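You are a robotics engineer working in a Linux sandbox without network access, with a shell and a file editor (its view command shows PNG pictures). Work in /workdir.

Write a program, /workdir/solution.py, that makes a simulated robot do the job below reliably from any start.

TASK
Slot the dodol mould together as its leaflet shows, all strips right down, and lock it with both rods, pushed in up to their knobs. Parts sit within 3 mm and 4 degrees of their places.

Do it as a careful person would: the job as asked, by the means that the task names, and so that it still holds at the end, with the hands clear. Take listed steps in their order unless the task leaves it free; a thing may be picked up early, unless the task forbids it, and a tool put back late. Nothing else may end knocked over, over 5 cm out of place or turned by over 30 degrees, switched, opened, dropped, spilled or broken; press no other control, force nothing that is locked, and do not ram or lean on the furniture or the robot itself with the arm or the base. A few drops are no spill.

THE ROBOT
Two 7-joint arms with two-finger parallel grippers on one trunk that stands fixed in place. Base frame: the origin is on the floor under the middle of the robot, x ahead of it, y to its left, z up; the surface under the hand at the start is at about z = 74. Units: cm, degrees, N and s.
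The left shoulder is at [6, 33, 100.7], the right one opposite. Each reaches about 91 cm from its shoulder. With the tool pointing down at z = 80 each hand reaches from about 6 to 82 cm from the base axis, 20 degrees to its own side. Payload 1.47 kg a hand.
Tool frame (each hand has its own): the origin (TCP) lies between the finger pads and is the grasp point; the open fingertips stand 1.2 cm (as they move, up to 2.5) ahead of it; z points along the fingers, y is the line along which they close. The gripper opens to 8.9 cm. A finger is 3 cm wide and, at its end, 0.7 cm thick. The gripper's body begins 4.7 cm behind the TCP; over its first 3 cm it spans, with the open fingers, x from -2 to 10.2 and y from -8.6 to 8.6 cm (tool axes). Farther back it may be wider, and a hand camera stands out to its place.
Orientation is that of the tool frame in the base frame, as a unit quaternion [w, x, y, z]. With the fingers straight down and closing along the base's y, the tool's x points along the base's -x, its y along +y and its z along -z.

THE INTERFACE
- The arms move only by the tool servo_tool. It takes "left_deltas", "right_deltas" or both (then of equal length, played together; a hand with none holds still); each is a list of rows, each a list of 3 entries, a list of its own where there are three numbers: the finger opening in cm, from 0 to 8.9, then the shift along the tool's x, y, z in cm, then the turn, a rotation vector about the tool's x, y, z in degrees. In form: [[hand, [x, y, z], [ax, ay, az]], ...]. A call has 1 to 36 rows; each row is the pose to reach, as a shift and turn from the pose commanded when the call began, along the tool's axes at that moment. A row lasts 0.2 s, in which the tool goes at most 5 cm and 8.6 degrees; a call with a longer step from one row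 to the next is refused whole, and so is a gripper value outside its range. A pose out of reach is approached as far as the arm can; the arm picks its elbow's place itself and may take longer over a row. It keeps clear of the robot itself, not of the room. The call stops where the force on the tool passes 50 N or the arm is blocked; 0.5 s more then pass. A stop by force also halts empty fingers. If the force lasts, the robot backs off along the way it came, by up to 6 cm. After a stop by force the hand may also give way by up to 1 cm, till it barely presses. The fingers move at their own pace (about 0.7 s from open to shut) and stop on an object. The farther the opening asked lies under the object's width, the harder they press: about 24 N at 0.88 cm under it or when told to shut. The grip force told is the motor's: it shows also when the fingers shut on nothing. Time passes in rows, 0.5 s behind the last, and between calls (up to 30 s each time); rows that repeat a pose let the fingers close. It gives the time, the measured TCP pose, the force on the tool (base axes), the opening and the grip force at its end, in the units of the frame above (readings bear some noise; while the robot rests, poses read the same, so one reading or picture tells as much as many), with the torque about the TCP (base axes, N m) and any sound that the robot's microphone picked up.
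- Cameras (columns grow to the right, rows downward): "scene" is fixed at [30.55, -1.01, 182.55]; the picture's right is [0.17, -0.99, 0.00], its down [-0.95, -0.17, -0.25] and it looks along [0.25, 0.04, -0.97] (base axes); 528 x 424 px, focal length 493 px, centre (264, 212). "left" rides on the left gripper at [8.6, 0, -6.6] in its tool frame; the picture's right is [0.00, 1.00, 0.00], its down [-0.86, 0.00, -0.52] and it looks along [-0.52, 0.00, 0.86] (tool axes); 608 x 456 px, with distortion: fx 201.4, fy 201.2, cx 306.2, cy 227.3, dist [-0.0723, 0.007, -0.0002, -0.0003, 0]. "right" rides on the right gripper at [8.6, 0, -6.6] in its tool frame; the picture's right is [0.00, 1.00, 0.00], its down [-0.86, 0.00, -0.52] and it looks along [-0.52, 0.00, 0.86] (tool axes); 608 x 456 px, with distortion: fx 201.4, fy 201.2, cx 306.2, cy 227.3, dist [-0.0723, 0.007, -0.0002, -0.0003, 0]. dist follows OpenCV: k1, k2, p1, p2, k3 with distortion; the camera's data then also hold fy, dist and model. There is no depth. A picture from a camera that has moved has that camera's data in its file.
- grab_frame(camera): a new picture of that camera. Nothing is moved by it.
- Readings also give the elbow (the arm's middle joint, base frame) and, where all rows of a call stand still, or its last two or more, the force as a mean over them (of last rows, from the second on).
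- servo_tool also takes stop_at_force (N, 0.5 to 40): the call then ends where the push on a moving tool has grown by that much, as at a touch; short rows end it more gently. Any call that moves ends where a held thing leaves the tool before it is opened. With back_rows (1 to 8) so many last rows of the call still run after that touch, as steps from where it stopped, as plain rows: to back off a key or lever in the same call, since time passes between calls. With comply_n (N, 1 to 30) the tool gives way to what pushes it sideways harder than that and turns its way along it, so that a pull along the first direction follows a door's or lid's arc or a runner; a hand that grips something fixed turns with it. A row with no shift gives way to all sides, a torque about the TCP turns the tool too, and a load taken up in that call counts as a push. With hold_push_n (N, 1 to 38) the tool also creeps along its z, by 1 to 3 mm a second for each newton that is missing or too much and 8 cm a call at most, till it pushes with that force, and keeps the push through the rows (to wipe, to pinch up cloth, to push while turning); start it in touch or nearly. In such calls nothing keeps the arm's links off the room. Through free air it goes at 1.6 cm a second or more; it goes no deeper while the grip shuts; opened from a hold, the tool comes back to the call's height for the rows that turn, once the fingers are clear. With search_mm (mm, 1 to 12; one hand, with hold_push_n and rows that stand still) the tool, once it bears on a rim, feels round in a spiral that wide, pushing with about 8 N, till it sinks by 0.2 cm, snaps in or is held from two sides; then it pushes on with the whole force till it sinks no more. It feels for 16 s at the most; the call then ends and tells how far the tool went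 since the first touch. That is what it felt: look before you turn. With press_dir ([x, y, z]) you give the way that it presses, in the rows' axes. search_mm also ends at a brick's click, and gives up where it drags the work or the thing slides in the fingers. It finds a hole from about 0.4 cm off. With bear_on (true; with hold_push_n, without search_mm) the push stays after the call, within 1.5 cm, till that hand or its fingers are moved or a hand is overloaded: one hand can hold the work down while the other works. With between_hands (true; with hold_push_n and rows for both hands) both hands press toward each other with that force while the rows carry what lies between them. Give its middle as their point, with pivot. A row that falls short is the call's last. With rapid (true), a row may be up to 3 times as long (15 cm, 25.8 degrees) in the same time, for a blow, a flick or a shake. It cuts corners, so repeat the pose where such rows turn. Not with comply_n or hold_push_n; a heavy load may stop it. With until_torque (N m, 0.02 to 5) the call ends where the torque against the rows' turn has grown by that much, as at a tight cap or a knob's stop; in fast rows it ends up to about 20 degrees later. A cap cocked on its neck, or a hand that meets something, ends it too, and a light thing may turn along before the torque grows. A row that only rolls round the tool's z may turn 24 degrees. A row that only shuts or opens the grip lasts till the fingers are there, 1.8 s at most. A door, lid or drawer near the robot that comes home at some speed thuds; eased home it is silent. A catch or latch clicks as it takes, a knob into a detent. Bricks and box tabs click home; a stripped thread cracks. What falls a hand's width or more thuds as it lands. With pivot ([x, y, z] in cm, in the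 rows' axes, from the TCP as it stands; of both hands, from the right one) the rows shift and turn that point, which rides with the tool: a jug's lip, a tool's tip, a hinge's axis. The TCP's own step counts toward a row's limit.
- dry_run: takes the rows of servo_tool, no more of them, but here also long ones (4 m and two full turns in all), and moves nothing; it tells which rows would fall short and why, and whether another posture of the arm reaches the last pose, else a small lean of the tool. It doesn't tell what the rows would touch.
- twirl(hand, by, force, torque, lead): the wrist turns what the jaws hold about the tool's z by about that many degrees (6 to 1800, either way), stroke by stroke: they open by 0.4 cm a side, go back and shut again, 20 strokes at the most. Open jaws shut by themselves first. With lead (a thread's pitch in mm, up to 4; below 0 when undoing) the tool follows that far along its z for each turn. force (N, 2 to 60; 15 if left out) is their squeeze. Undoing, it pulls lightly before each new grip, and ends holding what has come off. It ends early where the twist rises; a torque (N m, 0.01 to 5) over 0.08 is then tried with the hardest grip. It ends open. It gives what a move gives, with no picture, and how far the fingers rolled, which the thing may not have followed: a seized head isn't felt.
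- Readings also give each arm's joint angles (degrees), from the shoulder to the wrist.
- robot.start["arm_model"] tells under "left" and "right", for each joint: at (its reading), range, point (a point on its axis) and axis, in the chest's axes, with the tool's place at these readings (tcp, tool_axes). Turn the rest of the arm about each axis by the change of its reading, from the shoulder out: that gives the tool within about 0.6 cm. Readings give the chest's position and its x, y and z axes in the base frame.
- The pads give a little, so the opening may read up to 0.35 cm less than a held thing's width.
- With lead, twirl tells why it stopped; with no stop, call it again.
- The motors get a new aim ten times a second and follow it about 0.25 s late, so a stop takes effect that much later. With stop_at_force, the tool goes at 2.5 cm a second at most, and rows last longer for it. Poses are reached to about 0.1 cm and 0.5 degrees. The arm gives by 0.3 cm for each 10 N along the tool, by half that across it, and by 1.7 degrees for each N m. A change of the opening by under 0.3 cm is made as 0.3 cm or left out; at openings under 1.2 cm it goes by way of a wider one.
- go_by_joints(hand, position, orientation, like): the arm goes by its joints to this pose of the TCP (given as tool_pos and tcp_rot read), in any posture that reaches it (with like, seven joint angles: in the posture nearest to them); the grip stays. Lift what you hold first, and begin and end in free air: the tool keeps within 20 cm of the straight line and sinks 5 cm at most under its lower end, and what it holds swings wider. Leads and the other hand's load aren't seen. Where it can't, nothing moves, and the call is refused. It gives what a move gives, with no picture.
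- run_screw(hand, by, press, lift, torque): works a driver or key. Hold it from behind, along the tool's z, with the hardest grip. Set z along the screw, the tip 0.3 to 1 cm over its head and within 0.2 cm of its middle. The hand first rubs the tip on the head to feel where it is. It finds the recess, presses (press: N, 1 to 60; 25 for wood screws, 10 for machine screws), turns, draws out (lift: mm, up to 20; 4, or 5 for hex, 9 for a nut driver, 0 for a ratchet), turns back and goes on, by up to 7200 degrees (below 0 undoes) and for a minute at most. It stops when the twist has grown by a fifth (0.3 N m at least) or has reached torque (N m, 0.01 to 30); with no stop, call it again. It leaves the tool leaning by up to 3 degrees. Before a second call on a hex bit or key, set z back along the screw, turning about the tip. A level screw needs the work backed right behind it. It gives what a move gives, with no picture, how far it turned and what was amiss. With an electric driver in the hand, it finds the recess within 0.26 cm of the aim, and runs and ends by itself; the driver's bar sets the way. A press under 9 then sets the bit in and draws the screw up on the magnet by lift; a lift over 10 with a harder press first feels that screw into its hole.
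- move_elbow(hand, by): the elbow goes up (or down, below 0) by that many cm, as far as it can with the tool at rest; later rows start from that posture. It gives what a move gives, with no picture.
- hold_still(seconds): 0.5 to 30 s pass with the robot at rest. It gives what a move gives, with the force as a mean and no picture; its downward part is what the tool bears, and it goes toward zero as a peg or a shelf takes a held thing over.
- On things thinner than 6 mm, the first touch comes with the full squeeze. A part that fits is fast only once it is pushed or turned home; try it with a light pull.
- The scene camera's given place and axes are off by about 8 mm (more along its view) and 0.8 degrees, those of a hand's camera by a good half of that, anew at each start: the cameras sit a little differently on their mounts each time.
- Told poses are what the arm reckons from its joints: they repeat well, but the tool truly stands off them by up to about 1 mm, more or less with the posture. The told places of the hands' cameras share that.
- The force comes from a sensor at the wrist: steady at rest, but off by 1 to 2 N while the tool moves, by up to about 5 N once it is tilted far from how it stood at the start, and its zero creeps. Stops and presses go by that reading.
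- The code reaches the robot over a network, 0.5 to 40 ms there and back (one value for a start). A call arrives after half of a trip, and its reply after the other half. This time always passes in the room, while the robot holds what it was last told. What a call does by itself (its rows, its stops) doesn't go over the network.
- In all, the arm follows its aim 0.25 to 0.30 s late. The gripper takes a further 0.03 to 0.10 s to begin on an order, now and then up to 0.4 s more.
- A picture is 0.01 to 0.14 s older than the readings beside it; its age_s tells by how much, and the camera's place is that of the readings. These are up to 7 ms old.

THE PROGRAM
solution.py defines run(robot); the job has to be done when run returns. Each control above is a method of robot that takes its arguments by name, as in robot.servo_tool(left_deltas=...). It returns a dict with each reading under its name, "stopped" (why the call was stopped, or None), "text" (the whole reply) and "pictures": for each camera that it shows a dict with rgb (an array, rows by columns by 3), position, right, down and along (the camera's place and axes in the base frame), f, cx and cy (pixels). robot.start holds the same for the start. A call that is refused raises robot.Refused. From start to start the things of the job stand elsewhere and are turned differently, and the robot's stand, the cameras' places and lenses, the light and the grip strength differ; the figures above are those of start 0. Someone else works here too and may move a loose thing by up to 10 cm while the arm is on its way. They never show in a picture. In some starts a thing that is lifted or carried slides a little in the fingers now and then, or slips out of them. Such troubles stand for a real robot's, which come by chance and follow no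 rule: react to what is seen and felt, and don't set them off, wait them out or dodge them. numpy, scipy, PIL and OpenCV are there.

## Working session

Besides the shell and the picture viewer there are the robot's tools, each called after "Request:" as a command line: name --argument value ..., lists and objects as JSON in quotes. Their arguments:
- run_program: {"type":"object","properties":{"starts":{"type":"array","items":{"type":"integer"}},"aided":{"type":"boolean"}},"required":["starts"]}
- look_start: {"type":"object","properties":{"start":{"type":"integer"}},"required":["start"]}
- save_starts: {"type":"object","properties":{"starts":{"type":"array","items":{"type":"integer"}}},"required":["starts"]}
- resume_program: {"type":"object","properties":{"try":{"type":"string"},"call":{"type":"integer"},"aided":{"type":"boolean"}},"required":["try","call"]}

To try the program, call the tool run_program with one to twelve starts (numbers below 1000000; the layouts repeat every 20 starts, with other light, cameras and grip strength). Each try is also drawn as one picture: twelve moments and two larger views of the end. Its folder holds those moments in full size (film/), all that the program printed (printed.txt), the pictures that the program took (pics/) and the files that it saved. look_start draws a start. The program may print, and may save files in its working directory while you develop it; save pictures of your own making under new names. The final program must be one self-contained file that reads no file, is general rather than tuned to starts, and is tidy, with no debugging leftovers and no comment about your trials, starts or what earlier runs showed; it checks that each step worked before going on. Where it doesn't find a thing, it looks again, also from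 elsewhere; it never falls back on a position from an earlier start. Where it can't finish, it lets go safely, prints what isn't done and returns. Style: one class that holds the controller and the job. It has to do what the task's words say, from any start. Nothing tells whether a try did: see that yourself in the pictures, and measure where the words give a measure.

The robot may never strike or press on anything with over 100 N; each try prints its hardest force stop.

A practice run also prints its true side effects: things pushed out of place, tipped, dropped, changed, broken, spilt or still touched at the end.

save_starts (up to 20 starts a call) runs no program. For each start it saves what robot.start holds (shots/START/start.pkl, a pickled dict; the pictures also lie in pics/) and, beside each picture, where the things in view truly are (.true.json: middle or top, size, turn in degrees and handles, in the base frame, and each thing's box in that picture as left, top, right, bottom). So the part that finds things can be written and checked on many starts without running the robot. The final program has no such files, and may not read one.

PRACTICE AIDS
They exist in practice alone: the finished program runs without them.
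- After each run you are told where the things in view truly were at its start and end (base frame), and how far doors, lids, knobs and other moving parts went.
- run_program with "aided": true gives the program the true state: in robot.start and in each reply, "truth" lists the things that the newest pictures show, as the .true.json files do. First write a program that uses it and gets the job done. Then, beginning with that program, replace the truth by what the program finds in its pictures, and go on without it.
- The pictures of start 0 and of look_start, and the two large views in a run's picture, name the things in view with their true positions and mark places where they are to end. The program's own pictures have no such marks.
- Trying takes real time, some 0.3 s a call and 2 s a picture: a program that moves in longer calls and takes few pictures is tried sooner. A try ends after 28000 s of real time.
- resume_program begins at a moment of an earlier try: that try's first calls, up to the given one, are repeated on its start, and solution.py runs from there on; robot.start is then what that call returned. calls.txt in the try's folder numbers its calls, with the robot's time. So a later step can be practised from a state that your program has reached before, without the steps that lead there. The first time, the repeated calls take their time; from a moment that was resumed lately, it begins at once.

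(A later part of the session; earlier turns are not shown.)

```bash
cd /workdir; sed -n 1,420p src/d_job.py
```

```text
class MouldAssembly:
    """The robot's controller and the job."""

    def __init__(self, robot):
        self.robot, self.reading = robot, robot.start
        self.aim = {hand: self.tool(hand) for hand in HANDS}
        self.opening = dict.fromkeys(HANDS, WIDE_OPEN)
        self.held = dict.fromkeys(HANDS)
        self.mount = dict.fromkeys(HANDS, np.eye(4))
        self.plate, self.base, self.middle = {}, None, None
        self.keep_out = np.array([TRUNK])
        self.seats, self.loose, self.tried, self.failures = seats(), [], [], 0
        self.ways = {shape: ways_to_grip(shape) for shape in {seat.shape for seat in self.seats}}

    # ------------------------------------------------------------ moving

    def tool(self, hand):
        pose = shift(*self.reading[hand + "_tool_pos"])
        pose[:3, :3] = Rotation.from_quat(np.roll(self.reading[hand + "_tcp_rot"], -1)).as_matrix()
        return pose

    def gap(self, hand):
        return self.reading[hand + "_finger_gap"]

    def play(self, hand, path, **options):
        """Run a hand through a list of poses. Tells whether it was stopped or fell short on the way."""
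        for first in range(0, len(path), 21):
            poses = path[first:first + 21]
            if first:
                poses = through([self.aim[hand], poses[0]]) + poses[1:]
            steps = [untwist(inv(self.aim[hand]) @ pose).tolist() for pose in poses]
            rows = [[float(self.opening[hand]), step[:3], step[3:]] for step in steps]
            self.reading = self.robot.servo_tool(**{hand + "_deltas": rows}, **options)
            lag = untwist(inv(poses[-1]) @ self.tool(hand))
            astray = self.reading["stopped"] or np.linalg.norm(lag[:3]) > 0.17 or np.linalg.norm(lag[3:]) > 0.65
            self.aim[hand] = self.tool(hand) if astray else poses[-1]
            if astray: log('   astray', hand, lag, self.reading["stopped"], self.reading[hand + "_wrist_force"], self.gap(hand))  #DEV
            self.check_loads()
            if self.reading["stopped"] or np.linalg.norm(lag[3:]) > 3 or np.linalg.norm(lag[:3]) > 1:
                return True
        return False

    def check_loads(self):
        for hand, load in self.held.items():
            if load and self.gap(hand) < max(load.gap - 0.5, 0.6 * load.gap - 0.05):
                self.held[hand] = None
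                raise Setback(f"a {load.shape.name} slipped out of the fingers")

    def go(self, hand, goal):
        """Move straight to a pose nearby. An arm that was pressing on something takes two goes."""
        for _ in range(2):
            if not self.play(hand, glide(self.aim[hand], goal) + [goal]):
                return
            if self.reading["stopped"]:
                break
        raise Setback(f"the {hand} hand was held up on its way")

    def nudge(self, hand, position):
        """Bring a hand exactly to a position nearby, and leave its orientation alone."""
        for _ in range(3):
            miss = position - self.tool(hand)[:3, 3]
            if np.abs(miss @ self.aim[hand][:3, :3]).max() > 0.055:
                self.go(hand, shift(*miss) @ self.aim[hand])

    def feel(self, hand, goal, force):
        """Move straight toward a pose until something is touched. Tells whether it was."""
        return self.play(hand, glide(self.aim[hand], goal, stride=0.3), stop_at_force=force)

    def set_fingers(self, hand, opening):
        self.opening[hand] = opening
        self.play(hand, [self.aim[hand]] * 2)

    def solids(self, hand, tool):
        """The boxes of a hand and of what it holds, for the hand in a given pose."""
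        load = self.held[hand]
        if load:
            return [(tool, hand_boxes(load.gap)), (tool @ load.place, load.shape.boxes)]
        return [(tool, hand_boxes(self.opening[hand]))]

    def lowest(self, hand, tool):
        return min(underside(*solid) for solid in self.solids(hand, tool))

    def raised(self, hand, tool, height=SAFE_HEIGHT):
        """A hand's pose, lifted till the hand and its load are over a height."""
        return shift(z=max(height - self.lowest(hand, tool), 0)) @ tool

    def room(self, hand, tool, other_tool=None):
        """The least gap from a hand in this pose to the other arm, the trunk and what stands behind the work."""
        other, mine = OTHER[hand], self.solids(hand, tool)
        theirs = self.solids(other, self.tool(other) if other_tool is None else other_tool)
        return min(arms_gap(hand, mine, theirs), *(clearance(*solid, np.eye(4), self.keep_out).min() for solid in mine))

    def route(self, hand, goal):
        """A path up, over everything on the table and down again, or None if there is no room."""
        start = self.aim[hand]
        over_start, over_goal = self.raised(hand, start), self.raised(hand, goal)
        needed = min(1.5, self.room(hand, start) - 0.3, self.room(hand, goal) - 0.3)
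        reach = max(FULL_REACH, *posture(hand, np.array([over_start, over_goal])).reach) + 0.3
        for back, aside, up in sorted(product((0, 8, 16, 24), (0, 10, 20), (0, 8)), key=sum):
            across = sweep(hand, over_start, over_goal, (-back, SIDE[hand] * aside, up))
            sags, steps = np.array([SAFE_HEIGHT - 1 - self.lowest(hand, pose) for pose in across]), np.arange(len(across))
            lifts = np.max(sags - 1.5 * np.abs(steps[:, None] - steps), axis=1).clip(0)
            across = through([over_start] + [shift(z=lift) @ pose for lift, pose in zip(lifts, across)] + [over_goal])
            path = glide(start, over_start) + across + glide(over_goal, goal)
            if posture(hand, np.array(across)).reach.max() < reach and all(self.room(hand, pose) > needed for pose in path):
                return path
        return None

    def travel(self, hand, goal):
        """Bring a hand to a pose anywhere, with the other one making way if it must."""
        other = OTHER[hand]
        if not self.held[hand] and self.winding(hand) > 90:
            self.unwind(hand)
        for attempt in range(3):
            path = self.route(hand, goal) if self.held[other] or self.room(hand, goal) > 1.5 else None
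            if not path and not self.held[other]:
                self.follow(other, self.route(other, self.rest(other)))
                path = self.route(hand, goal)
            if not path:
                self.follow(hand, self.route(hand, self.rest(hand)))
                path = self.route(hand, goal)
            self.follow(hand, path)
            lag = untwist(inv(goal) @ self.tool(hand))
            if np.linalg.norm(lag[:3]) < 0.7 and np.linalg.norm(lag[3:]) < 1.5 and (attempt or self.winding(hand) < 150):
                return
            self.unwind(hand)
            if attempt and not self.held[other]:
                self.swing(hand, self.raised(hand, goal, SAFE_HEIGHT + 10))
        raise Setback(f"the {hand} arm did not reach its pose")

    def follow(self, hand, path):
        if not path:
            raise Setback(f"there is no room for the {hand} arm to move")
        if self.play(hand, path + [path[-1]]) and self.reading["stopped"]:
            raise Setback(f"the {hand} arm was stopped: {self.reading['stopped']}")

    def rest(self, hand):
        return shift(54, SIDE[hand] * 47, 98) @ pointing(-SIDE[hand] * 60 * bool(self.held[hand]), 0)

    def winding(self, hand):
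        """How far an arm has wound itself up: its joints drift against each other as the hand turns."""
        return np.abs(np.take(self.reading[hand + "_joint angles"], [0, 2, 4]) * [1, 1, 0.85]).max()

    def unwind(self, hand):
        """Bring an arm back to its resting pose, in its plain posture."""
        log('UNWIND', hand, self.reading[hand + "_joint angles"])  #DEV
        self.follow(hand, self.route(hand, self.rest(hand)))
        self.swing(hand, self.rest(hand))
        log('   unwound', self.reading[hand + "_joint angles"])  #DEV

    def swing(self, hand, goal):
        """Go by the joints to a pose high in the air, elbow up. Where no way is found, shift the elbow."""
        arm, rotation = posture(hand, goal), np.roll(Rotation.from_matrix(goal[:3, :3]).as_quat(), 1)
        ahead = -SIDE[hand] * bearing(arm.wrist - SHOULDER[hand])
        like = np.array([ahead, 15, 0, 110, -SIDE[hand] * arm.swing, arm.bend, SIDE[hand] * arm.roll])
        for lift in (-6, 6):
            try:
                self.reading = self.robot.go_by_joints(
                    hand=hand, position=goal[:3, 3].tolist(), orientation=rotation.tolist(), like=like.tolist())
                break
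            except self.robot.Refused:
                log('REFUSED swing')  #DEV
                self.reading = self.robot.move_elbow(hand=hand, by=lift)
        self.aim[hand] = self.tool(hand)
        self.check_loads()

    # ------------------------------------------------------------ looking

    def placed(self):
        return [seat for seat in self.seats if seat.pose is not None]

    def things(self, but=None):
        """Everything on the table whose place is known."""
        return [thing for thing in [self.base] + self.placed() + self.loose if thing is not but]

    def snap(self, hand):
        picture = self.robot.grab_frame(camera=hand)["pictures"][hand]
        margin = 0.15 if self.plate else 0.7
        hands = [(self.tool(hand), hand_boxes(self.gap(hand))[:-1], margin),
                 (self.tool(OTHER[hand]), hand_boxes(self.gap(OTHER[hand])), margin + 0.2)]
        view = View(picture, hand, self.mount[hand], hands)
        if self.plate:
            view.sort_colours(self.plate[hand])
        keep(self, view)  #DEV
        return view

    def vantage(self, hand, points, eyes, worth, like=None):
        """A hand's pose that puts its camera at one of the eyes, with all the points in sight."""
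        turns = np.array([pointing(heading, lean) for heading in range(0, 360, 15) for lean in (0, 15, 30, 45)])
        tools = np.repeat(turns[None], len(eyes), 0)
        tools[..., :3, 3] = np.asarray(eyes)[:, None] - turns[:, :3, :3] @ CAMERA[:3, 3]
        cameras = tools @ CAMERA
        rays = (points - cameras[..., None, :3, 3]) @ cameras[..., :3, :3]
        x, y = np.moveaxis(rays[..., :2] / np.maximum(rays[..., 2:], 0.1), -1, 0)
        framed = (np.abs(x) < 1.35) & (y > -1.0) & (y < np.where(np.abs(x) < 0.3, 0.6, 0.1))
        like = self.aim[hand] if like is None else like
        turning = np.arccos(np.clip((np.einsum("nij,ij->n", turns[:, :3, :3], like[:3, :3]) - 1) / 2, -1, 1))
        ease = comfort(hand, tools)
        merits = np.reshape(worth, (-1, 1)) + 2 * framed.mean(-1) + 0.2 * ease - 0.15 * turning
        order = cheapest(np.where(ease > 0.5, -merits, np.inf).ravel())[:2500]
        blockers = self.solids(OTHER[hand], self.tool(OTHER[hand]))[:1] * bool(self.held[OTHER[hand]])
        best, best_merit = None, -99
        for tool, eye, merit in zip(*(a[order] for a in (
                tools.reshape(-1, 4, 4), cameras[..., :3, 3].reshape(-1, 3), merits.ravel()))):
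            if merit <= best_merit:
                break
            merit -= sum(2 * hidden(eye, points, pose, boxes, 0.3).mean() for pose, boxes in blockers)
            if merit > best_merit and self.lowest(hand, tool) > SAFE_HEIGHT - 0.5 and self.has_room(hand, tool):
                best, best_merit = tool, merit
        if best is None:
            raise Setback(f"the {hand} hand has nowhere to look from")
        return best

    def has_room(self, hand, tool):
        load = self.held[OTHER[hand]]
        if load:
            return all(self.room(hand, tool, other_tool) > 2.5 for other_tool in [None] + load.next_poses)
        return clearance(tool, hand_boxes(WIDE_OPEN), np.eye(4), self.keep_out).min() > 1

    def look(self, hand, points, eye, like=None):
        """Take a picture of some points from a place, or from as near to it as the arm gets."""
        offsets = np.array(list(product((0, -4, -8, -14, 4), (0, 5, -5, 10, -10), (0, 4))))
        self.opening[hand] = WIDE_OPEN
        self.travel(hand, self.vantage(hand, points, eye + offsets, -np.linalg.norm(offsets, axis=1) / 20, like))
        return self.snap(hand)

    def watch(self, hand, points, across):
        """Take a picture of some points from close by, looking along a direction as well as can be."""
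        middle = points.mean(0)
        eyes = np.array([middle + distance * (turn(z=around) @ turn(y=-up))[:3, 0] for around in range(0, 360, 20)
                         for up in (25, 35, 45, 60, 80) for distance in (13, 17, 22, 28)])
        rays = points - eyes[:, None]
        worth = np.mean(np.abs(unit(rays) @ across) * 20 / np.linalg.norm(rays, axis=2), axis=1)
        self.opening[hand] = WIDE_OPEN
        self.travel(hand, self.vantage(hand, points, eyes, worth))
        return self.snap(hand)

    def move_base(self, pose):
        """Take note of the base's place. Where it first stood is the table's middle, with tall things behind."""
        self.base.pose = on_table(pose)
        for seat in self.placed():
            seat.pose = self.base.pose @ seat.seat
        if self.middle is None:
            self.middle = self.base.pose[:3, 3].copy()
        back = max(self.middle[0] + 18, pose[0, 3] + 15)
        self.keep_out = np.array([TRUNK] + [span((back + behind, 150), (-99, 99), (0, TABLE + height))
                                            for behind, height in ((0, 8), (3, 30))])

    def follow_base(self, views, things=()):
        """Measure the base afresh, and put each view in its exact place against it."""
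        around = self.placed() + list(things)
        found = measure(BASE, self.base.pose, views, [0.5, 0.5, 0.05, 0.05, 0.05, 1], around)
        log('   base', found.count, '%.2f' % found.share, untwist(inv(self.base.pose) @ found.pose))  #DEV
        if not found.sure:
            raise Setback("the base is not where it was")
        self.move_base(found.pose)
        for view in views:
            own = measure(BASE, self.base.pose, [view], [0.1, 0.1, 0.1, 0.2, 0.2, 0.2], around, 1)
            log('    view', view.hand, own.count, '%.2f' % own.share, untwist(inv(self.base.pose) @ own.pose))  #DEV
            if own.sure:
                view.pose = self.base.pose @ inv(own.pose) @ view.pose

    def find_base(self):
        """Find the base, use it to calibrate the hands' cameras, and see which end bears the brass caps."""
        middle, views = np.array([62, 0, TABLE]), []
        for ahead, aside, hand in product((44, 54, 36), (22, 36), HANDS):
            self.travel(hand, shift(ahead, SIDE[hand] * aside, 101) @ pointing(0, 22))
            views.append(self.snap(hand))
            views[-1].sort_colours(views[-1].shade(patch(shift(*middle), 20, 45, 0)) + PLATE_OVER_TABLE)
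            found = find([BASE], 1, views[-1:], middle, [])
            if found:
                break
        else:
            raise Setback("the base was not found")
        self.base = Record(shape=BASE, pose=None)
        self.move_base(found[0].pose)
        middle = self.base.pose[:3, 3]
        outline = carry(self.base.pose, list(product((-8, 8), (-12, 12), [4])))
        for hand in HANDS:
            outward = bearing(middle - SHOULDER[hand])
            for roll, lean, eye in ((-70, 15, (-3, 6, 24)), (0, 30, (-6, 0, 22)), (70, 15, (0, -3, 24))):
                views.append(self.look(hand, outline, middle + np.multiply(eye, [1, SIDE[hand], 1]),
                                       pointing(outward + SIDE[hand] * roll, lean)))
        pose, self.mount = calibrate(views, self.base.pose)
        for view in views:
            view.pose = view.told @ self.mount[view.hand]
        self.plate = {hand: np.median([view.shade(patch(pose, 8, 8, FLOOR)) for view in views[-6:] if view.hand == hand], 0)
                      for hand in HANDS}
        for view in views:
            view.sort_colours(self.plate[view.hand])
        caps = [(x + aside, (POST_OUTER + CAP_OUTER) / 2, POST_TOP)
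                for x in (-LONG_WALL_AT, LONG_WALL_AT) for aside in (-0.6, 0, 0.6)]
        self.move_base(max(pose, pose @ turn(z=180),
                           key=lambda way: sum(view.amount("yellow", carry(way, caps)) for view in views)))
        log('calibrated', untwist(pose), [untwist(m) for m in self.mount.values()])  #DEV

    def overlook(self, hand, spots, step):
        """Pictures from above of places along the table. Each step shifts the points of view."""
        views = []
        for aside, ahead in spots:
            spot = shift(*self.middle) @ shift((0, -4, 3)[step % 3], SIDE[hand] * (aside + 4 * (step % 2)))
            views.append(self.look(hand, carry(spot, list(product((-13, 12), (-8, 8), [2]))),
                                   carry(spot, [ahead, 0, 26]), pointing(0, 20)))
        return views

    def recover_base(self, views):
        """Find the base again, wherever it has been pushed."""
        found = measure(BASE, self.base.pose, views, [0.5, 0.5, 0.05, 0.05, 0.05, 1], self.placed())
        found = [found] if found.sure else find([BASE], 1, views, self.middle, [])
        if not found:
            raise Setback("the base was not found")
        self.move_base(found[0].pose @ turn(z=0 if found[0].pose[:3, 0] @ self.base.pose[:3, 0] > 0 else 180))

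    def survey(self, step):
        """Look over the whole table, and find all that is not yet in its seat."""
        views = [view for hand in HANDS for view in self.overlook(hand, ((8, 3), (22, -7), (35, 3), (49, -5)), step)]
        self.recover_base(views)
        self.loose = []
        for seat in self.seats:
            if seat.pose is None:
                seat.pose = self.base.pose @ seat.seat
                if self.misfit(seat, views) is None:
                    seat.pose = None
        for shapes in ([LONG_WALL, SHORT_WALL], [LONG_DIVIDER, SHORT_DIVIDER], [LOCKING_ROD]):
            number = sum(seat.shape in shapes and seat.pose is None for seat in self.seats)
            self.loose += find(shapes, number, views, self.middle, self.things()) if number else []
        for part in self.loose:
            part.pose = remeasure(part, views, self.things(but=part)).pose
        report(self, 'survey', self.things())  #DEV

    # ------------------------------------------------------------ choosing grips

    def fits(self, tool, width, slack, more=(), margin=0.1):
        """Whether a hand in this pose, shut on a width or opened by some slack, touches nothing."""
        solids = [(thing.pose, thing.shape.boxes) for thing in self.things()]
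        solids += [(np.eye(4), self.keep_out), slab(TABLE), *more]
        boxes = np.vstack([hand_boxes(width + slack), hand_boxes(width + 0.7)[:2]])
        return all(clearance(tool, boxes, *solid).min() > margin for solid in solids)

    def seatings(self, hand, seat, grips, widths, margin=0.15):
        """For each grip, the cost of seating the part with it, and the part's pose on the base."""
        costs, poses = np.full(len(grips), np.inf), np.array([seat.seat] * len(grips))
        useful = np.flatnonzero((seat.shape is not LOCKING_ROD) | (grips[:, 0, 3] < KNOB - ROD / 2))
        turned = alike(seat.shape)[:, None] @ grips[useful]
        home = self.base.pose @ seat.seat
        strains = strain(hand, home @ turned, home @ way_in(seat.shape) @ turned)
        for k, best, cost in zip(useful, strains.argmin(0), strains.min(0)):
            poses[k] = seat.seat @ alike(seat.shape)[best]
            part = self.base.pose @ poses[k]
            if np.isfinite(cost) and self.fits(part @ grips[k], widths[k], LEAVING, [(part, seat.shape.boxes)], margin):
                costs[k] = cost
        return costs, poses

    def meetings(self, giver, shape, grip, width, costs):
        """The grips with which the other hand can take a part over: their cost, number and the part's pose."""
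        ways, taker, back = self.ways[shape], OTHER[giver], shift(z=-8)
        poses = meeting_places(self.middle)
        strains = strain(giver, poses @ grip, poses @ grip @ back, 65)
        poses, strains = poses[np.isfinite(strains)], strains[np.isfinite(strains)]
        giving = hand_boxes(width + PASSING)
        for k in cheapest(costs):
            other, taking = ways.grips[k], hand_boxes(ways.widths[k] + PASSING)
            pairs = (grip, other), (grip @ back, other), (grip, other @ back)
            if all(clearance(mine, giving, theirs, taking).min() > 1.3 for mine, theirs in pairs):
                both = strains + strain(taker, poses @ other, poses @ other @ back, 65)
                for n in cheapest(both)[:10]:
                    if all(arms_gap(giver, [(poses[n] @ mine, giving)], [(poses[n] @ theirs, taking)]) > 1
                           for mine, theirs in pairs):
                        yield costs[k] + both[n], k, poses[n]
                        break

    def handover_plan(self, giver, shape, grip, width, seating, count):
        """The first of so many handovers that end with a grip that seats the part, or None."""
        ways, taker = self.ways[shape], OTHER[giver]
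        if np.isinf(seating[taker if count == 1 else giver]).all():
            return None
        meetings = self.meetings(giver, shape, grip, width, seating[taker] if count == 1 else ways.costs)
        for _, k, pose in sorted(islice(meetings, 40 if count == 1 else 12)):
            if count == 1 or self.handover_plan(taker, shape, ways.grips[k], ways.widths[k], seating, 1):
                return k, pose
        return None

    def seating_costs(self, seat):
        ways = self.ways[seat.shape]
        return {hand: ways.costs + self.seatings(hand, seat, ways.grips, ways.widths)[0] for hand in HANDS}

    def pick_plan(self, seat, seating):
        """The part, the hand and the grip that fill a seat with the fewest handovers."""
        ways = self.ways[seat.shape]
        choices = list(product([part for part in self.loose if part.shape is seat.shape], HANDS))
        if not choices:
            raise Setback(f"no {seat.shape.name} was found")
        tools = np.array([part.pose @ ways.grips for part, _ in choices])
        costs = np.array([strain(hand, some, shift(z=7) @ some) for (_, hand), some in zip(choices, tools)])
        for spot in self.tried:
            costs += 0.6 * (np.linalg.norm(tools[..., :3, 3] - spot, axis=-1) < 1.2)

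        def picks(costs):
            for choice, k in cheapest_pairs(costs):
                part, hand = choices[choice]
                under = [slab(underside(part.pose, part.shape.boxes) - 0.25)]
                if all(self.fits(tools[choice, k] @ shift(z=-back), ways.widths[k], TAKING, under) for back in (0, 2)):
                    yield part, hand, k

        for part, hand, k in picks(costs + [seating[hand] for _, hand in choices]):
            return part, hand, k
        for barred, count in product((None, *HANDS), (1, 2)):
            bars = [[np.inf if hand == barred else 0] for _, hand in choices]
            for part, hand, k in islice(picks(costs + ways.costs + bars), 25):
                if self.handover_plan(hand, seat.shape, ways.grips[k], ways.widths[k], seating, count):
                    return part, hand, k
        far = self.base.pose[0, 3] > FAR_OFF
        for part, _ in choices:
            if (abs(part.pose[2, 1]) > 0.7 or not any(picks(costs))) and not (far and self.failures > 1):
                self.drag(part)
        if far:
            self.draw_base()
        raise Setback(f"no {seat.shape.name} can be gripped where it lies")
```

```bash
cd /workdir; sed -n 420,810p src/d_job.py; cat src/z_dev.py
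```

```text
        raise Setback(f"no {seat.shape.name} can be gripped where it lies")

    # ------------------------------------------------------------ taking parts

    def relocate(self, part, views):
        found = remeasure(part, views, self.things(but=part))
        log('   relocate', part.shape.name, found.count, '%.2f %.2f' % (found.share, found.coloured), untwist(inv(part.pose) @ found.pose))  #DEV
        if not found.likely:
            raise Setback(f"a {part.shape.name} is not where it was")
        part.pose = found.pose

    def sight(self, hand, views):
        load, tool = self.held[hand], self.tool(hand)
        found = measure_held(load.shape, tool, load.place, views, self.things())
        log('   sight', found.count, '%.2f %.2f' % (found.share, found.coloured), untwist(inv(tool @ load.place) @ found.pose))  #DEV
        if not found.likely:
            raise Setback(f"the {load.shape.name} is not seen in the fingers")
        load.place = inv(tool) @ found.pose

    def reach_round(self, hand, part, k, slack, views, deeper=0.0):
        """Bring open fingers round a part, and deeper if nothing stops them. Tells how far short they stay."""
        grip, width = self.ways[part.shape].grips[k], self.ways[part.shape].widths[k]
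        self.opening[hand] = width + slack
        self.go(hand, part.pose @ grip @ shift(z=-5))
        touched = self.feel(hand, part.pose @ grip @ shift(z=deeper), 5)
        self.relocate(part, views + [self.snap(hand)])
        miss = untwist(inv(self.tool(hand)) @ part.pose @ grip)
        log('   grip miss', miss, touched, self.tool(hand)[:3, 3])  #DEV
        if abs(miss[0]) > 1 or abs(miss[1]) > slack / 2:
            raise Setback(f"the fingers did not get round the {part.shape.name}")
        lift = 0.08 + FINGERTIP - fingertip(width + slack) if touched or deeper else 0
        self.go(hand, self.aim[hand] @ twist(miss * [0, 1, 0, 0, 0, 1]) @ shift(z=-lift))
        return miss[2]

    def grip(self, hand, part, k, slack):
        """Shut the fingers that stand round a part."""
        grip, width = self.ways[part.shape].grips[k], self.ways[part.shape].widths[k]
        place = twist(untwist(inv(self.tool(hand)) @ part.pose @ grip) * [1, 0, 1, 0, 1, 0]) @ inv(grip)
        self.set_fingers(hand, 0)
        log('   shut', self.gap(hand), self.reading[hand + '_wrist_force'], self.reading[hand + '_wrist_torque'])  #DEV
        if not max(width - 0.45, 0.12) < self.gap(hand) < width + 0.2:
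            self.set_fingers(hand, width + slack)
            raise Setback(f"the fingers did not close on the {part.shape.name}")
        self.held[hand] = Record(shape=part.shape, place=place, width=width, gap=self.gap(hand), next_poses=[])

    def bearing_finger(self, hand):
        """Press lightly on what stopped the open fingers. Tells the side on which it lies."""
        start, before = self.aim[hand], self.reading[hand + "_wrist_torque"]
        self.play(hand, [start @ shift(z=0.6)] * 3)
        lever = np.cross(-start[:3, 2], np.subtract(self.reading[hand + "_wrist_torque"], before))
        log('   bearing', lever, self.reading[hand + '_wrist_force'])  #DEV
        self.go(hand, start @ shift(z=-6))
        return start[:3, 1] * np.sign(lever @ start[:3, 1])

    def touch(self, shape, pose, spot, way, force, beyond):
        """Push on a spot of a part with shut fingertips, up to a force or a distance. Tells which hand did."""
        turns = np.array([pointing(heading, lean) for heading in range(0, 360, 15) for lean in (0, 15, 30, 40)])
        tools = shift(*spot - 5 * way) @ turns @ shift(z=-FINGERTIP)
        awry = 5 * (1 + tools[:, 2, 2]) + np.abs(tools[:, :3, 1] @ pose[:3, 0])
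        for side, k in cheapest_pairs(np.array([strain(hand, tools, shift(*5 * way) @ tools) + awry for hand in HANDS])):
            hand, tool, gap = HANDS[side], tools[k], 0
            for _ in range(4):
                gap += clearance(shift(*gap * way) @ tool, hand_boxes(0)[:4], pose, shape.boxes).min()
            if self.fits(shift(*(gap - 0.4) * way) @ tool, 0, 0):
                log('TOUCH', hand, untwist(tool), gap)  #DEV
                self.opening[hand] = 0
                self.travel(hand, tool)
                self.feel(hand, shift(*(gap + beyond) * way) @ tool, force)
                return hand
        raise Setback(f"no hand gets at the {shape.name}")

    def drag(self, part, obstacle=(0, 0, 0)):
        """Drag a part sideways by its top: away from an obstacle, off what props it up, or into the open."""
        top = part.pose[:3, np.abs(part.pose[2, :3]).argmax()]
        wanted, across = top * np.sign(top[2]) - obstacle, unit(np.cross(UP, part.pose[:3, 0]))

        def merit(way):
            moved = shift(*2 * way) @ part.pose
            gaps = [clearance(moved, part.shape.boxes, thing.pose, thing.shape.boxes).min() for thing in self.things(but=part)]
            return min(gaps + [6]) + 20 * way @ wanted

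        way = max(across, -across, key=merit)
        log('DRAG', part.shape.name, way)  #DEV
        hand = self.touch(part.shape, part.pose, part.pose[:3, 3], -UP, 3, 0.8)
        self.play(hand, [self.aim[hand]] * 2 + glide(self.aim[hand], shift(*2.1 * way) @ self.aim[hand], 0.3), hold_push_n=5)
        self.go(hand, shift(z=4) @ self.aim[hand])
        raise Setback(f"a {part.shape.name} had to be drawn into the open")

    def draw_base(self):
        """Draw the base nearer by its front posts, one after the other."""
        post = Record(name="base", boxes=np.array([span((-1.09, 1.09), (-0.7, 0.7), (-1, 1))]))
        for y, stroke in ((12.7, 3), (-12.6, 2.6)):
            pose = self.base.pose @ shift(-LONG_WALL_AT, y, HOLE_HEIGHT)
            hand = self.touch(post, pose, pose[:3, 3], -pose[:3, 0], 20, stroke)
            self.go(hand, shift(*pose[:3, 0]) @ self.aim[hand])
            self.travel(hand, self.rest(hand))
        raise Setback("the base had to be drawn within reach")

    def release(self, hand, slack):
        """Let a part go, and draw the hand back from it."""
        load, self.held[hand] = self.held[hand], None
        self.set_fingers(hand, load.width + slack)
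        self.go(hand, self.aim[hand] @ shift(z=-6))

    def unthread(self, hand):
        """If a hand holds a rod that is in a post's hole, draw it out."""
        load = self.held[hand]
        if load.shape is LOCKING_ROD:
            rod = self.tool(hand) @ load.place
            shaft = carry(inv(self.base.pose) @ rod, np.linspace(*ends(LOCKING_ROD), 57))
            holes = [(x, -POST_OUTER, HOLE_HEIGHT) for x in (-LONG_WALL_AT, LONG_WALL_AT)]
            gaps = np.linalg.norm(shaft[:, None] - holes, axis=2).min(1)
            if gaps.min() < 0.7:
                self.feel(hand, shift(*-rod[:3, 0] * (ROD - gaps.argmin() / 2 + 1.5)) @ self.aim[hand], 15)

    def pick(self, part, hand, k):
        """Take a part up. Round a rod or a flat strip the fingers go down till they touch."""
        grip, flat = self.ways[part.shape].grips[k], self.ways[part.shape].widths[k] == STRIP_HEIGHT
        log('PICK', part.shape.name, part.pose[:3, 3], hand, untwist(grip))  #DEV
        self.opening[hand] = WIDE_OPEN
        if self.winding(hand) > 65:
            self.unwind(hand)
        self.travel(hand, shift(z=4) @ part.pose @ grip @ shift(z=-5))
        views = [self.snap(hand)]
        self.relocate(part, views)
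        self.tried.append((part.pose @ grip)[:3, 3])
        short = self.reach_round(hand, part, k, TAKING, views, 0.7 if flat or part.shape is LOCKING_ROD else 0)
        if flat and short > 0:
            self.drag(part, self.bearing_finger(hand))
        if short > 0.6:
            raise Setback(f"the fingers did not get down round the {part.shape.name}")
        self.grip(hand, part, k, TAKING)
        self.loose.remove(part)
        self.unthread(hand)
        self.go(hand, shift(z=3) @ self.aim[hand])
        log('   lifted', self.gap(hand), self.reading[hand + '_wrist_force'], self.reading[hand + '_wrist_torque'])  #DEV

    def lay_down(self, hand):
        """Put a held part down in the freest place beside the base, and let it go."""
        load = self.held[hand]
        spot = max((self.middle + [-3, SIDE[hand] * aside, 0] for aside in range(20, 47, 2)), key=lambda spot: min(
            6, *(distance(patch(shift(*spot), 12, 1, 2), thing.pose, thing.shape.boxes) for thing in self.things())))
        tools = np.array([pointing(heading, lean) for heading in range(0, 360, 15) for lean in range(0, 50, 6)])
        parts = tools @ load.place
        tools[:, :3, 3] = spot + 10 * UP - parts[:, :3, 3]
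        costs = strain(hand, tools, shift(z=-9) @ tools) + np.abs(parts[:, :3, 0]) @ [0, 3, 20]
        log('LAY DOWN', hand, costs.min())  #DEV
        self.travel(hand, tools[costs.argmin()] if np.isfinite(costs.min()) else self.rest(hand))
        self.feel(hand, shift(z=TABLE - 0.3 - self.lowest(hand, self.aim[hand])) @ self.aim[hand], 4)
        self.release(hand, TAKING)

    def hand_over(self, giver, k, pose):
        taker, load = OTHER[giver], self.held[giver]
        grip = self.ways[load.shape].grips[k]
        log('HANDOVER', giver, untwist(pose), untwist(grip))  #DEV
        self.travel(giver, pose @ inv(load.place))
        points = carry(pose, np.linspace(*ends(load.shape), 8))
        views = [self.watch(taker, points, self.aim[giver][:3, 1])] if load.shape is LOCKING_ROD else []
        self.opening[taker] = self.ways[load.shape].widths[k] + PASSING
        self.travel(taker, pose @ grip @ shift(z=-8))
        views += [self.snap(taker), self.snap(giver)]
        self.sight(giver, views)
        part = Record(shape=load.shape, pose=self.tool(giver) @ load.place)
        if self.reach_round(taker, part, k, PASSING, views) > 0.6:
            raise Setback(f"the {taker} hand did not get round the {load.shape.name}")
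        self.grip(taker, part, k, PASSING)
        self.release(giver, PASSING)
        log('   handed', self.gap(taker), self.reading[taker + '_wrist_force'], self.reading[taker + '_wrist_torque'])  #DEV

    def fetch(self, seat):
        """Get a part into a grip that can seat it. Tells the hand, and the part's pose on the base."""
        seating = self.seating_costs(seat)
        if not any(self.held.values()):
            self.pick(*self.pick_plan(seat, seating))
        for _ in range(4):
            hand = "left" if self.held["left"] else "right"
            grip, width = inv(self.held[hand].place), self.held[hand].width
            costs, poses = self.seatings(hand, seat, grip[None], [width], 0)
            if np.isfinite(costs[0]):
                return hand, poses[0]
            plan = (self.handover_plan(hand, seat.shape, grip, width, seating, 1)
                    or self.handover_plan(hand, seat.shape, grip, width, seating, 2))
            if not plan:
                break
            self.hand_over(hand, *plan)
        raise Setback(f"no grip was found that seats the {seat.shape.name}")

    # ------------------------------------------------------------ seating parts

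    def survey_work(self, hand, views):
        """Measure the base and the part that a hand holds over it."""
        load = self.held[hand]
        self.follow_base(views, [Record(shape=load.shape, pose=self.tool(hand) @ load.place)])
        self.sight(hand, views)

    def line_up(self, hand, target, look, point=(0, 0, 0)):
        """Bring the held part to a pose over the base, by what `look` shows, and one of its points exactly."""
        load = self.held[hand]
        for _ in range(4):
            if self.feel(hand, self.base.pose @ target @ inv(load.place), 8):
                raise Setback(f"the {load.shape.name} met something on its way")
            self.survey_work(hand, look())
            goal, part = self.base.pose @ target, self.tool(hand) @ load.place
            miss = untwist(inv(goal) @ part)
            log('   line up', miss)  #DEV
            if np.abs(miss[:3]).max() < 0.35 and np.abs(miss[4:]).max() < 0.45 and abs(miss[3]) < 1.2:
                break
        self.nudge(hand, self.tool(hand)[:3, 3] + carry(goal, point) - carry(part, point))

    def slot_in(self, hand, home):
        """Lower a strip into its slots."""
        other, load, pose = OTHER[hand], self.held[hand], self.base.pose @ home
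        drop = 0.5 + (COMB_TOP - FLOOR if load.shape.length == LONG else STRIP_HEIGHT)
        self.travel(hand, pose @ way_in(load.shape) @ inv(load.place))
        load.next_poses = [pose @ inv(load.place)]
        points = carry(pose, list(product(np.linspace(*ends(load.shape)[:, 0], 7), [0], (0, 3.5, 7))))
        self.survey_work(hand, [self.watch(other, points, pose[:3, 1]), self.snap(hand)])
        for force in (10, 14, 20):
            self.line_up(hand, home @ shift(z=drop), lambda: [self.snap(other), self.snap(hand)])
            over = self.aim[hand]
            self.feel(hand, shift(z=-drop - 0.2) @ over, force)
            height = (inv(self.base.pose @ home) @ self.tool(hand) @ load.place)[2, 3]
            log('   lowered %.2f' % height, self.reading[hand + '_wrist_force'], self.reading[hand + '_wrist_torque'])  #DEV
            if height < 0.3:
                return
            self.go(hand, over)
        raise Setback(f"the {load.shape.name} does not go down")

    def push_in(self, hand, home):
        """Thread a rod through both its posts, up to its knob."""
        other, load = OTHER[hand], self.held[hand]

        def look():
            rod = self.tool(hand) @ load.place
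            points = carry(rod, list(product(np.linspace(-6, ROD / 2 + 3, 8), [0], (0, -3))))
            sides = [np.cross(rod[:3, 0], UP), UP][::1 if self.aim[other][2, 3] < TABLE + 14 else -1]
            return [self.watch(other, points, across) for across in sides] + [self.snap(hand)]

        def depth():
            return (inv(self.base.pose @ home) @ self.tool(hand) @ load.place)[0, 3]

        def advance(goal):
            """Where the tip meets a post instead of its hole, swing it a little and try again."""
            back, way = self.aim[hand], shift(*(self.tool(hand) @ load.place)[:3, 0] * (goal - depth()))
            for up, aside in ((0, 0), (0.57, 0), (-0.57, 0), (0, 0.57), (0, -0.57)):
                self.go(hand, back @ turn(y=up, z=aside))
                self.feel(hand, way @ back @ turn(y=up, z=aside), 5.5)
                log('   advanced', up, '%.2f' % (goal - depth()), self.reading[hand + '_wrist_force'], self.reading[hand + '_wrist_torque'])  #DEV
                if depth() > goal - 1:
                    return
            raise Setback("the rod does not go in")

        start = home @ way_in(LOCKING_ROD)
        self.travel(hand, shift(z=3) @ self.base.pose @ start @ inv(load.place))
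        load.next_poses = [self.base.pose @ start @ inv(load.place)]
        self.survey_work(hand, look())
        self.line_up(hand, start, look, (ROD / 2, 0, 0))
        load.next_poses = []
        self.travel(other, self.rest(other))
        advance(-2)
        load.next_poses = [self.base.pose @ home @ inv(load.place)]
        self.line_up(hand, home @ shift(x=-2), look)
        advance(0.45)

    def misfit(self, seat, views):
        """How far each end of a seated part lies from its place, in the part's own frame."""
        spread = [0.5, 0.1, 0.1, 0.01, 0.3, 0.3] if seat.shape is LOCKING_ROD else [0.2, 0.15, 0.4, 1.5, 2, 0.6]
        found = measure(seat.shape, seat.pose, views, spread, self.things(but=seat))
        off = carry(inv(seat.pose) @ found.pose, ends(seat.shape)) - ends(seat.shape)
        log('   misfit', found.count, '%.2f %.2f' % (found.share, found.coloured), off.ravel())  #DEV
        return off if found.likely and found.share > 0.42 and np.abs(off[:, 1]).max() < 0.35 and np.abs(off).max() < 1.5 else None

    def is_home(self, seat, off):
        return off is not None and (-off[0, 0] if seat.shape is LOCKING_ROD else off[:, 2].max()) < HOME

    def press(self, seat, off):
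        """Press a strip down where it stands high, or a rod in by its knob."""
        pose = seat.pose @ shift(*off.mean(0))
        if seat.shape is LOCKING_ROD:
            way = seat.pose[:3, 0]
            hand = self.touch(seat.shape, pose, carry(pose, [-ROD / 2, 0, -0.7]), way, 5, 0.4 - off[0, 0])
        else:
            along, way = np.diff(off[:, 2])[0] / (off[:, 2].max() + 0.1) * (seat.shape.length / 2 - 4), -UP
            hand = self.touch(seat.shape, pose, carry(pose, [along, 0, STRIP_HEIGHT / 2]), way, 15, 2 + off[:, 2].max())
        self.go(hand, shift(*-4 * way) @ self.aim[hand])

    def inspect(self, seat):
        """Pictures of a seat, from its side and from above."""
        points = carry(seat.pose, list(product(np.linspace(*ends(seat.shape)[:, 0], 7), [0], (-1, 1))))
        return [self.watch(hand, points, across) for hand, across in zip(HANDS, (seat.pose[:3, 1], UP))]

    def settle(self, seat, views=None):
        """Make sure that a part is right home in its seat."""
        for attempt in range(4):
            views = self.inspect(seat) if attempt or not views else views
            self.follow_base(views)
            off = self.misfit(seat, views)
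            if self.is_home(seat, off):
                seat.done = True
                return
            if off is not None and attempt:
                self.press(seat, off)
        seat.pose = None
        raise Setback(f"a {seat.shape.name} is not right in its seat")

    def install(self, seat):
        """Fetch a part, put it into its seat and let it go."""
        hand, home = self.fetch(seat)
        (self.push_in if seat.shape is LOCKING_ROD else self.slot_in)(hand, home)
        seat.pose = self.base.pose @ seat.seat
        self.release(hand, LEAVING)
        self.opening[hand] = WIDE_OPEN
        self.go(hand, shift(z=3) @ self.aim[hand])
        self.settle(seat, [self.snap(OTHER[hand]), self.snap(hand)])

    def review(self):
        """Look at the finished mould from all round. The rods and short strips hold the long ones down."""
        outline = carry(self.base.pose, list(product((-8, 8), (-14, 14), [5])))
        views = [self.look(hand, outline, self.base.pose[:3, 3] + np.multiply(eye, [1, SIDE[hand], 1]))
                 for hand in HANDS for eye in ((-14, 4, 20), (-2, 15, 22))]
        self.follow_base(views)
        for seat in self.seats:
            if seat.shape.length != LONG and not self.is_home(seat, self.misfit(seat, views)):
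                seat.done = False
                self.settle(seat)

    # ------------------------------------------------------------ the job

    def withdraw(self, lay_down):
        """Draw the hands back from the work, and if so told, lay down what they hold."""
        for hand in sorted(HANDS, key=lambda hand: bool(self.held[hand])):
            if self.held[hand]:
                self.held[hand].next_poses = []
                self.unthread(hand)
                if lay_down:
                    self.lay_down(hand)
            else:
                self.play(hand, glide(self.aim[hand], self.aim[hand] @ shift(z=-4)))
            self.travel(hand, self.rest(hand))

    def take_stock(self, step):
        """Find out how things stand. Each step looks from other places."""
        if not self.plate:
            self.find_base()
        free = [hand for hand in HANDS if not self.held[hand]]
        if len(free) == 1:
            self.recover_base(self.overlook(free[0], ((8, 3), (0, -7)), step))
        else:
            self.survey(step)

    def assemble(self):
        """Fill the seats in their order. After a setback, draw back, look again and go on."""
        for step in range(MOST_SETBACKS):
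            try:
                if step:
                    self.withdraw(lay_down=self.failures >= 3)
                else:
                    for hand in HANDS:
                        self.swing(hand, self.rest(hand))
                self.take_stock(step)
                for seat in self.seats:
                    if not seat.done:
                        (self.install if seat.pose is None else self.settle)(seat)
                        self.failures, self.tried = 0, []
                return self.review()
            except (Setback, self.robot.Refused) as setback:
                log('SETBACK', setback)  #DEV
                print("Setback:", setback)
                self.failures += 1
                if self.failures == PATIENCE:
                    break

    def run(self):
        self.assemble()
        for _ in range(3):
            try:
                self.withdraw(lay_down=True)
                break
            except (Setback, self.robot.Refused) as setback:
                log('SETBACK', setback)  #DEV
                print("Setback:", setback)
        missing = [seat.shape.name for seat in self.seats if not seat.done]
        log('RESULT', missing)  #DEV
        print("Not in place: " + ", ".join(missing) if missing else "The mould is slotted together and locked.")


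def run(robot):
    MouldAssembly(robot).run()


# ---- development hooks
import pickle, time
np.set_printoptions(precision=2, suppress=True, linewidth=200)
_LOG = open('log.txt', 'w'); _VIEWS = []; _JOB = []
NM = {'mould base': BASE, 'long mould wall': LONG_WALL, 'long divider': LONG_DIVIDER, 'short mould wall': SHORT_WALL,
      'short divider': SHORT_DIVIDER, 'locking rod': LOCKING_ROD}
def log(*a):
    print('%5.1f' % (_JOB[0].reading['time_s'] if _JOB else 0), *a, file=_LOG, flush=True)
def DEBUG(tries): pass
def keep(job, view):
    p = dict(view.lens); p['rgb'] = cv2.imencode('.png', p['rgb'])[1]
    _VIEWS.append(dict(hand=view.hand, pic=p, hands=view.hands, mount=job.mount[view.hand], plate=job.plate.get(view.hand),
                       things=[(t.shape.name, t.pose) for t in job.things()] if job.base else [], time=job.reading['time_s'],
                       held={h: (l.shape.name, job.tool(h) @ l.place) for h, l in job.held.items() if l}, truth=job.robot.truth))
    log('  pic', len(_VIEWS) - 1, view.hand, 'call', job.robot.calls)
def report(job, tag, things):
    for t in things:
        c = [(np.linalg.norm(t.pose[:2, 3] - x['centre'][:2]), x) for x in job.robot.seen.values() if NM[x['name']] is t.shape]
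        x = min(c, key=lambda a: a[0])[1] if c else None
        e = t.pose[:3, 3] - x['centre'] if x else np.zeros(3); tl = np.degrees(np.arccos(np.clip(t.pose[2, 2], -1, 1)))
        if t.shape.colour is None: e[2] = 0
        bad = x and (np.abs(e).max() > .17 or t.shape is not LOCKING_ROD and abs(tl - x['tilt']) > 3)
        log(' ', tag, t.shape.name, t.pose[:3, 3], 'yaw %.1f tilt %.0f' % (bearing(t.pose[:, 0]), tl), 'share %.2f' % getattr(t, 'share', 0), ('BAD %s tilt %s' % (e, x['tilt'])) if bad else '')
class Spy:
    def __init__(self, robot): self.robot = robot; self.start = robot.start; self.Refused = robot.Refused; self.truth = None; self.seen = {}; self.calls = 0
    def __getattr__(self, name):
        def call(**kw):
            r = getattr(self.robot, name)(**kw); self.calls += 1
            if name == 'grab_frame' and 'truth' in r:
                self.truth = r['truth']; self.seen.update({tuple(t['centre']): t for t in r['truth'] if t['name'] in NM})
            return r
        return call
def run(robot):
    job = MouldAssembly(Spy(robot)); _JOB.append(job); t0 = time.process_time()
    try: job.run()
    except Setback as e: log('SETBACK', e)
    finally:
        log('cpu %.0f' % (time.process_time() - t0)); pickle.dump(_VIEWS, open('views.pkl', 'wb'))
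```

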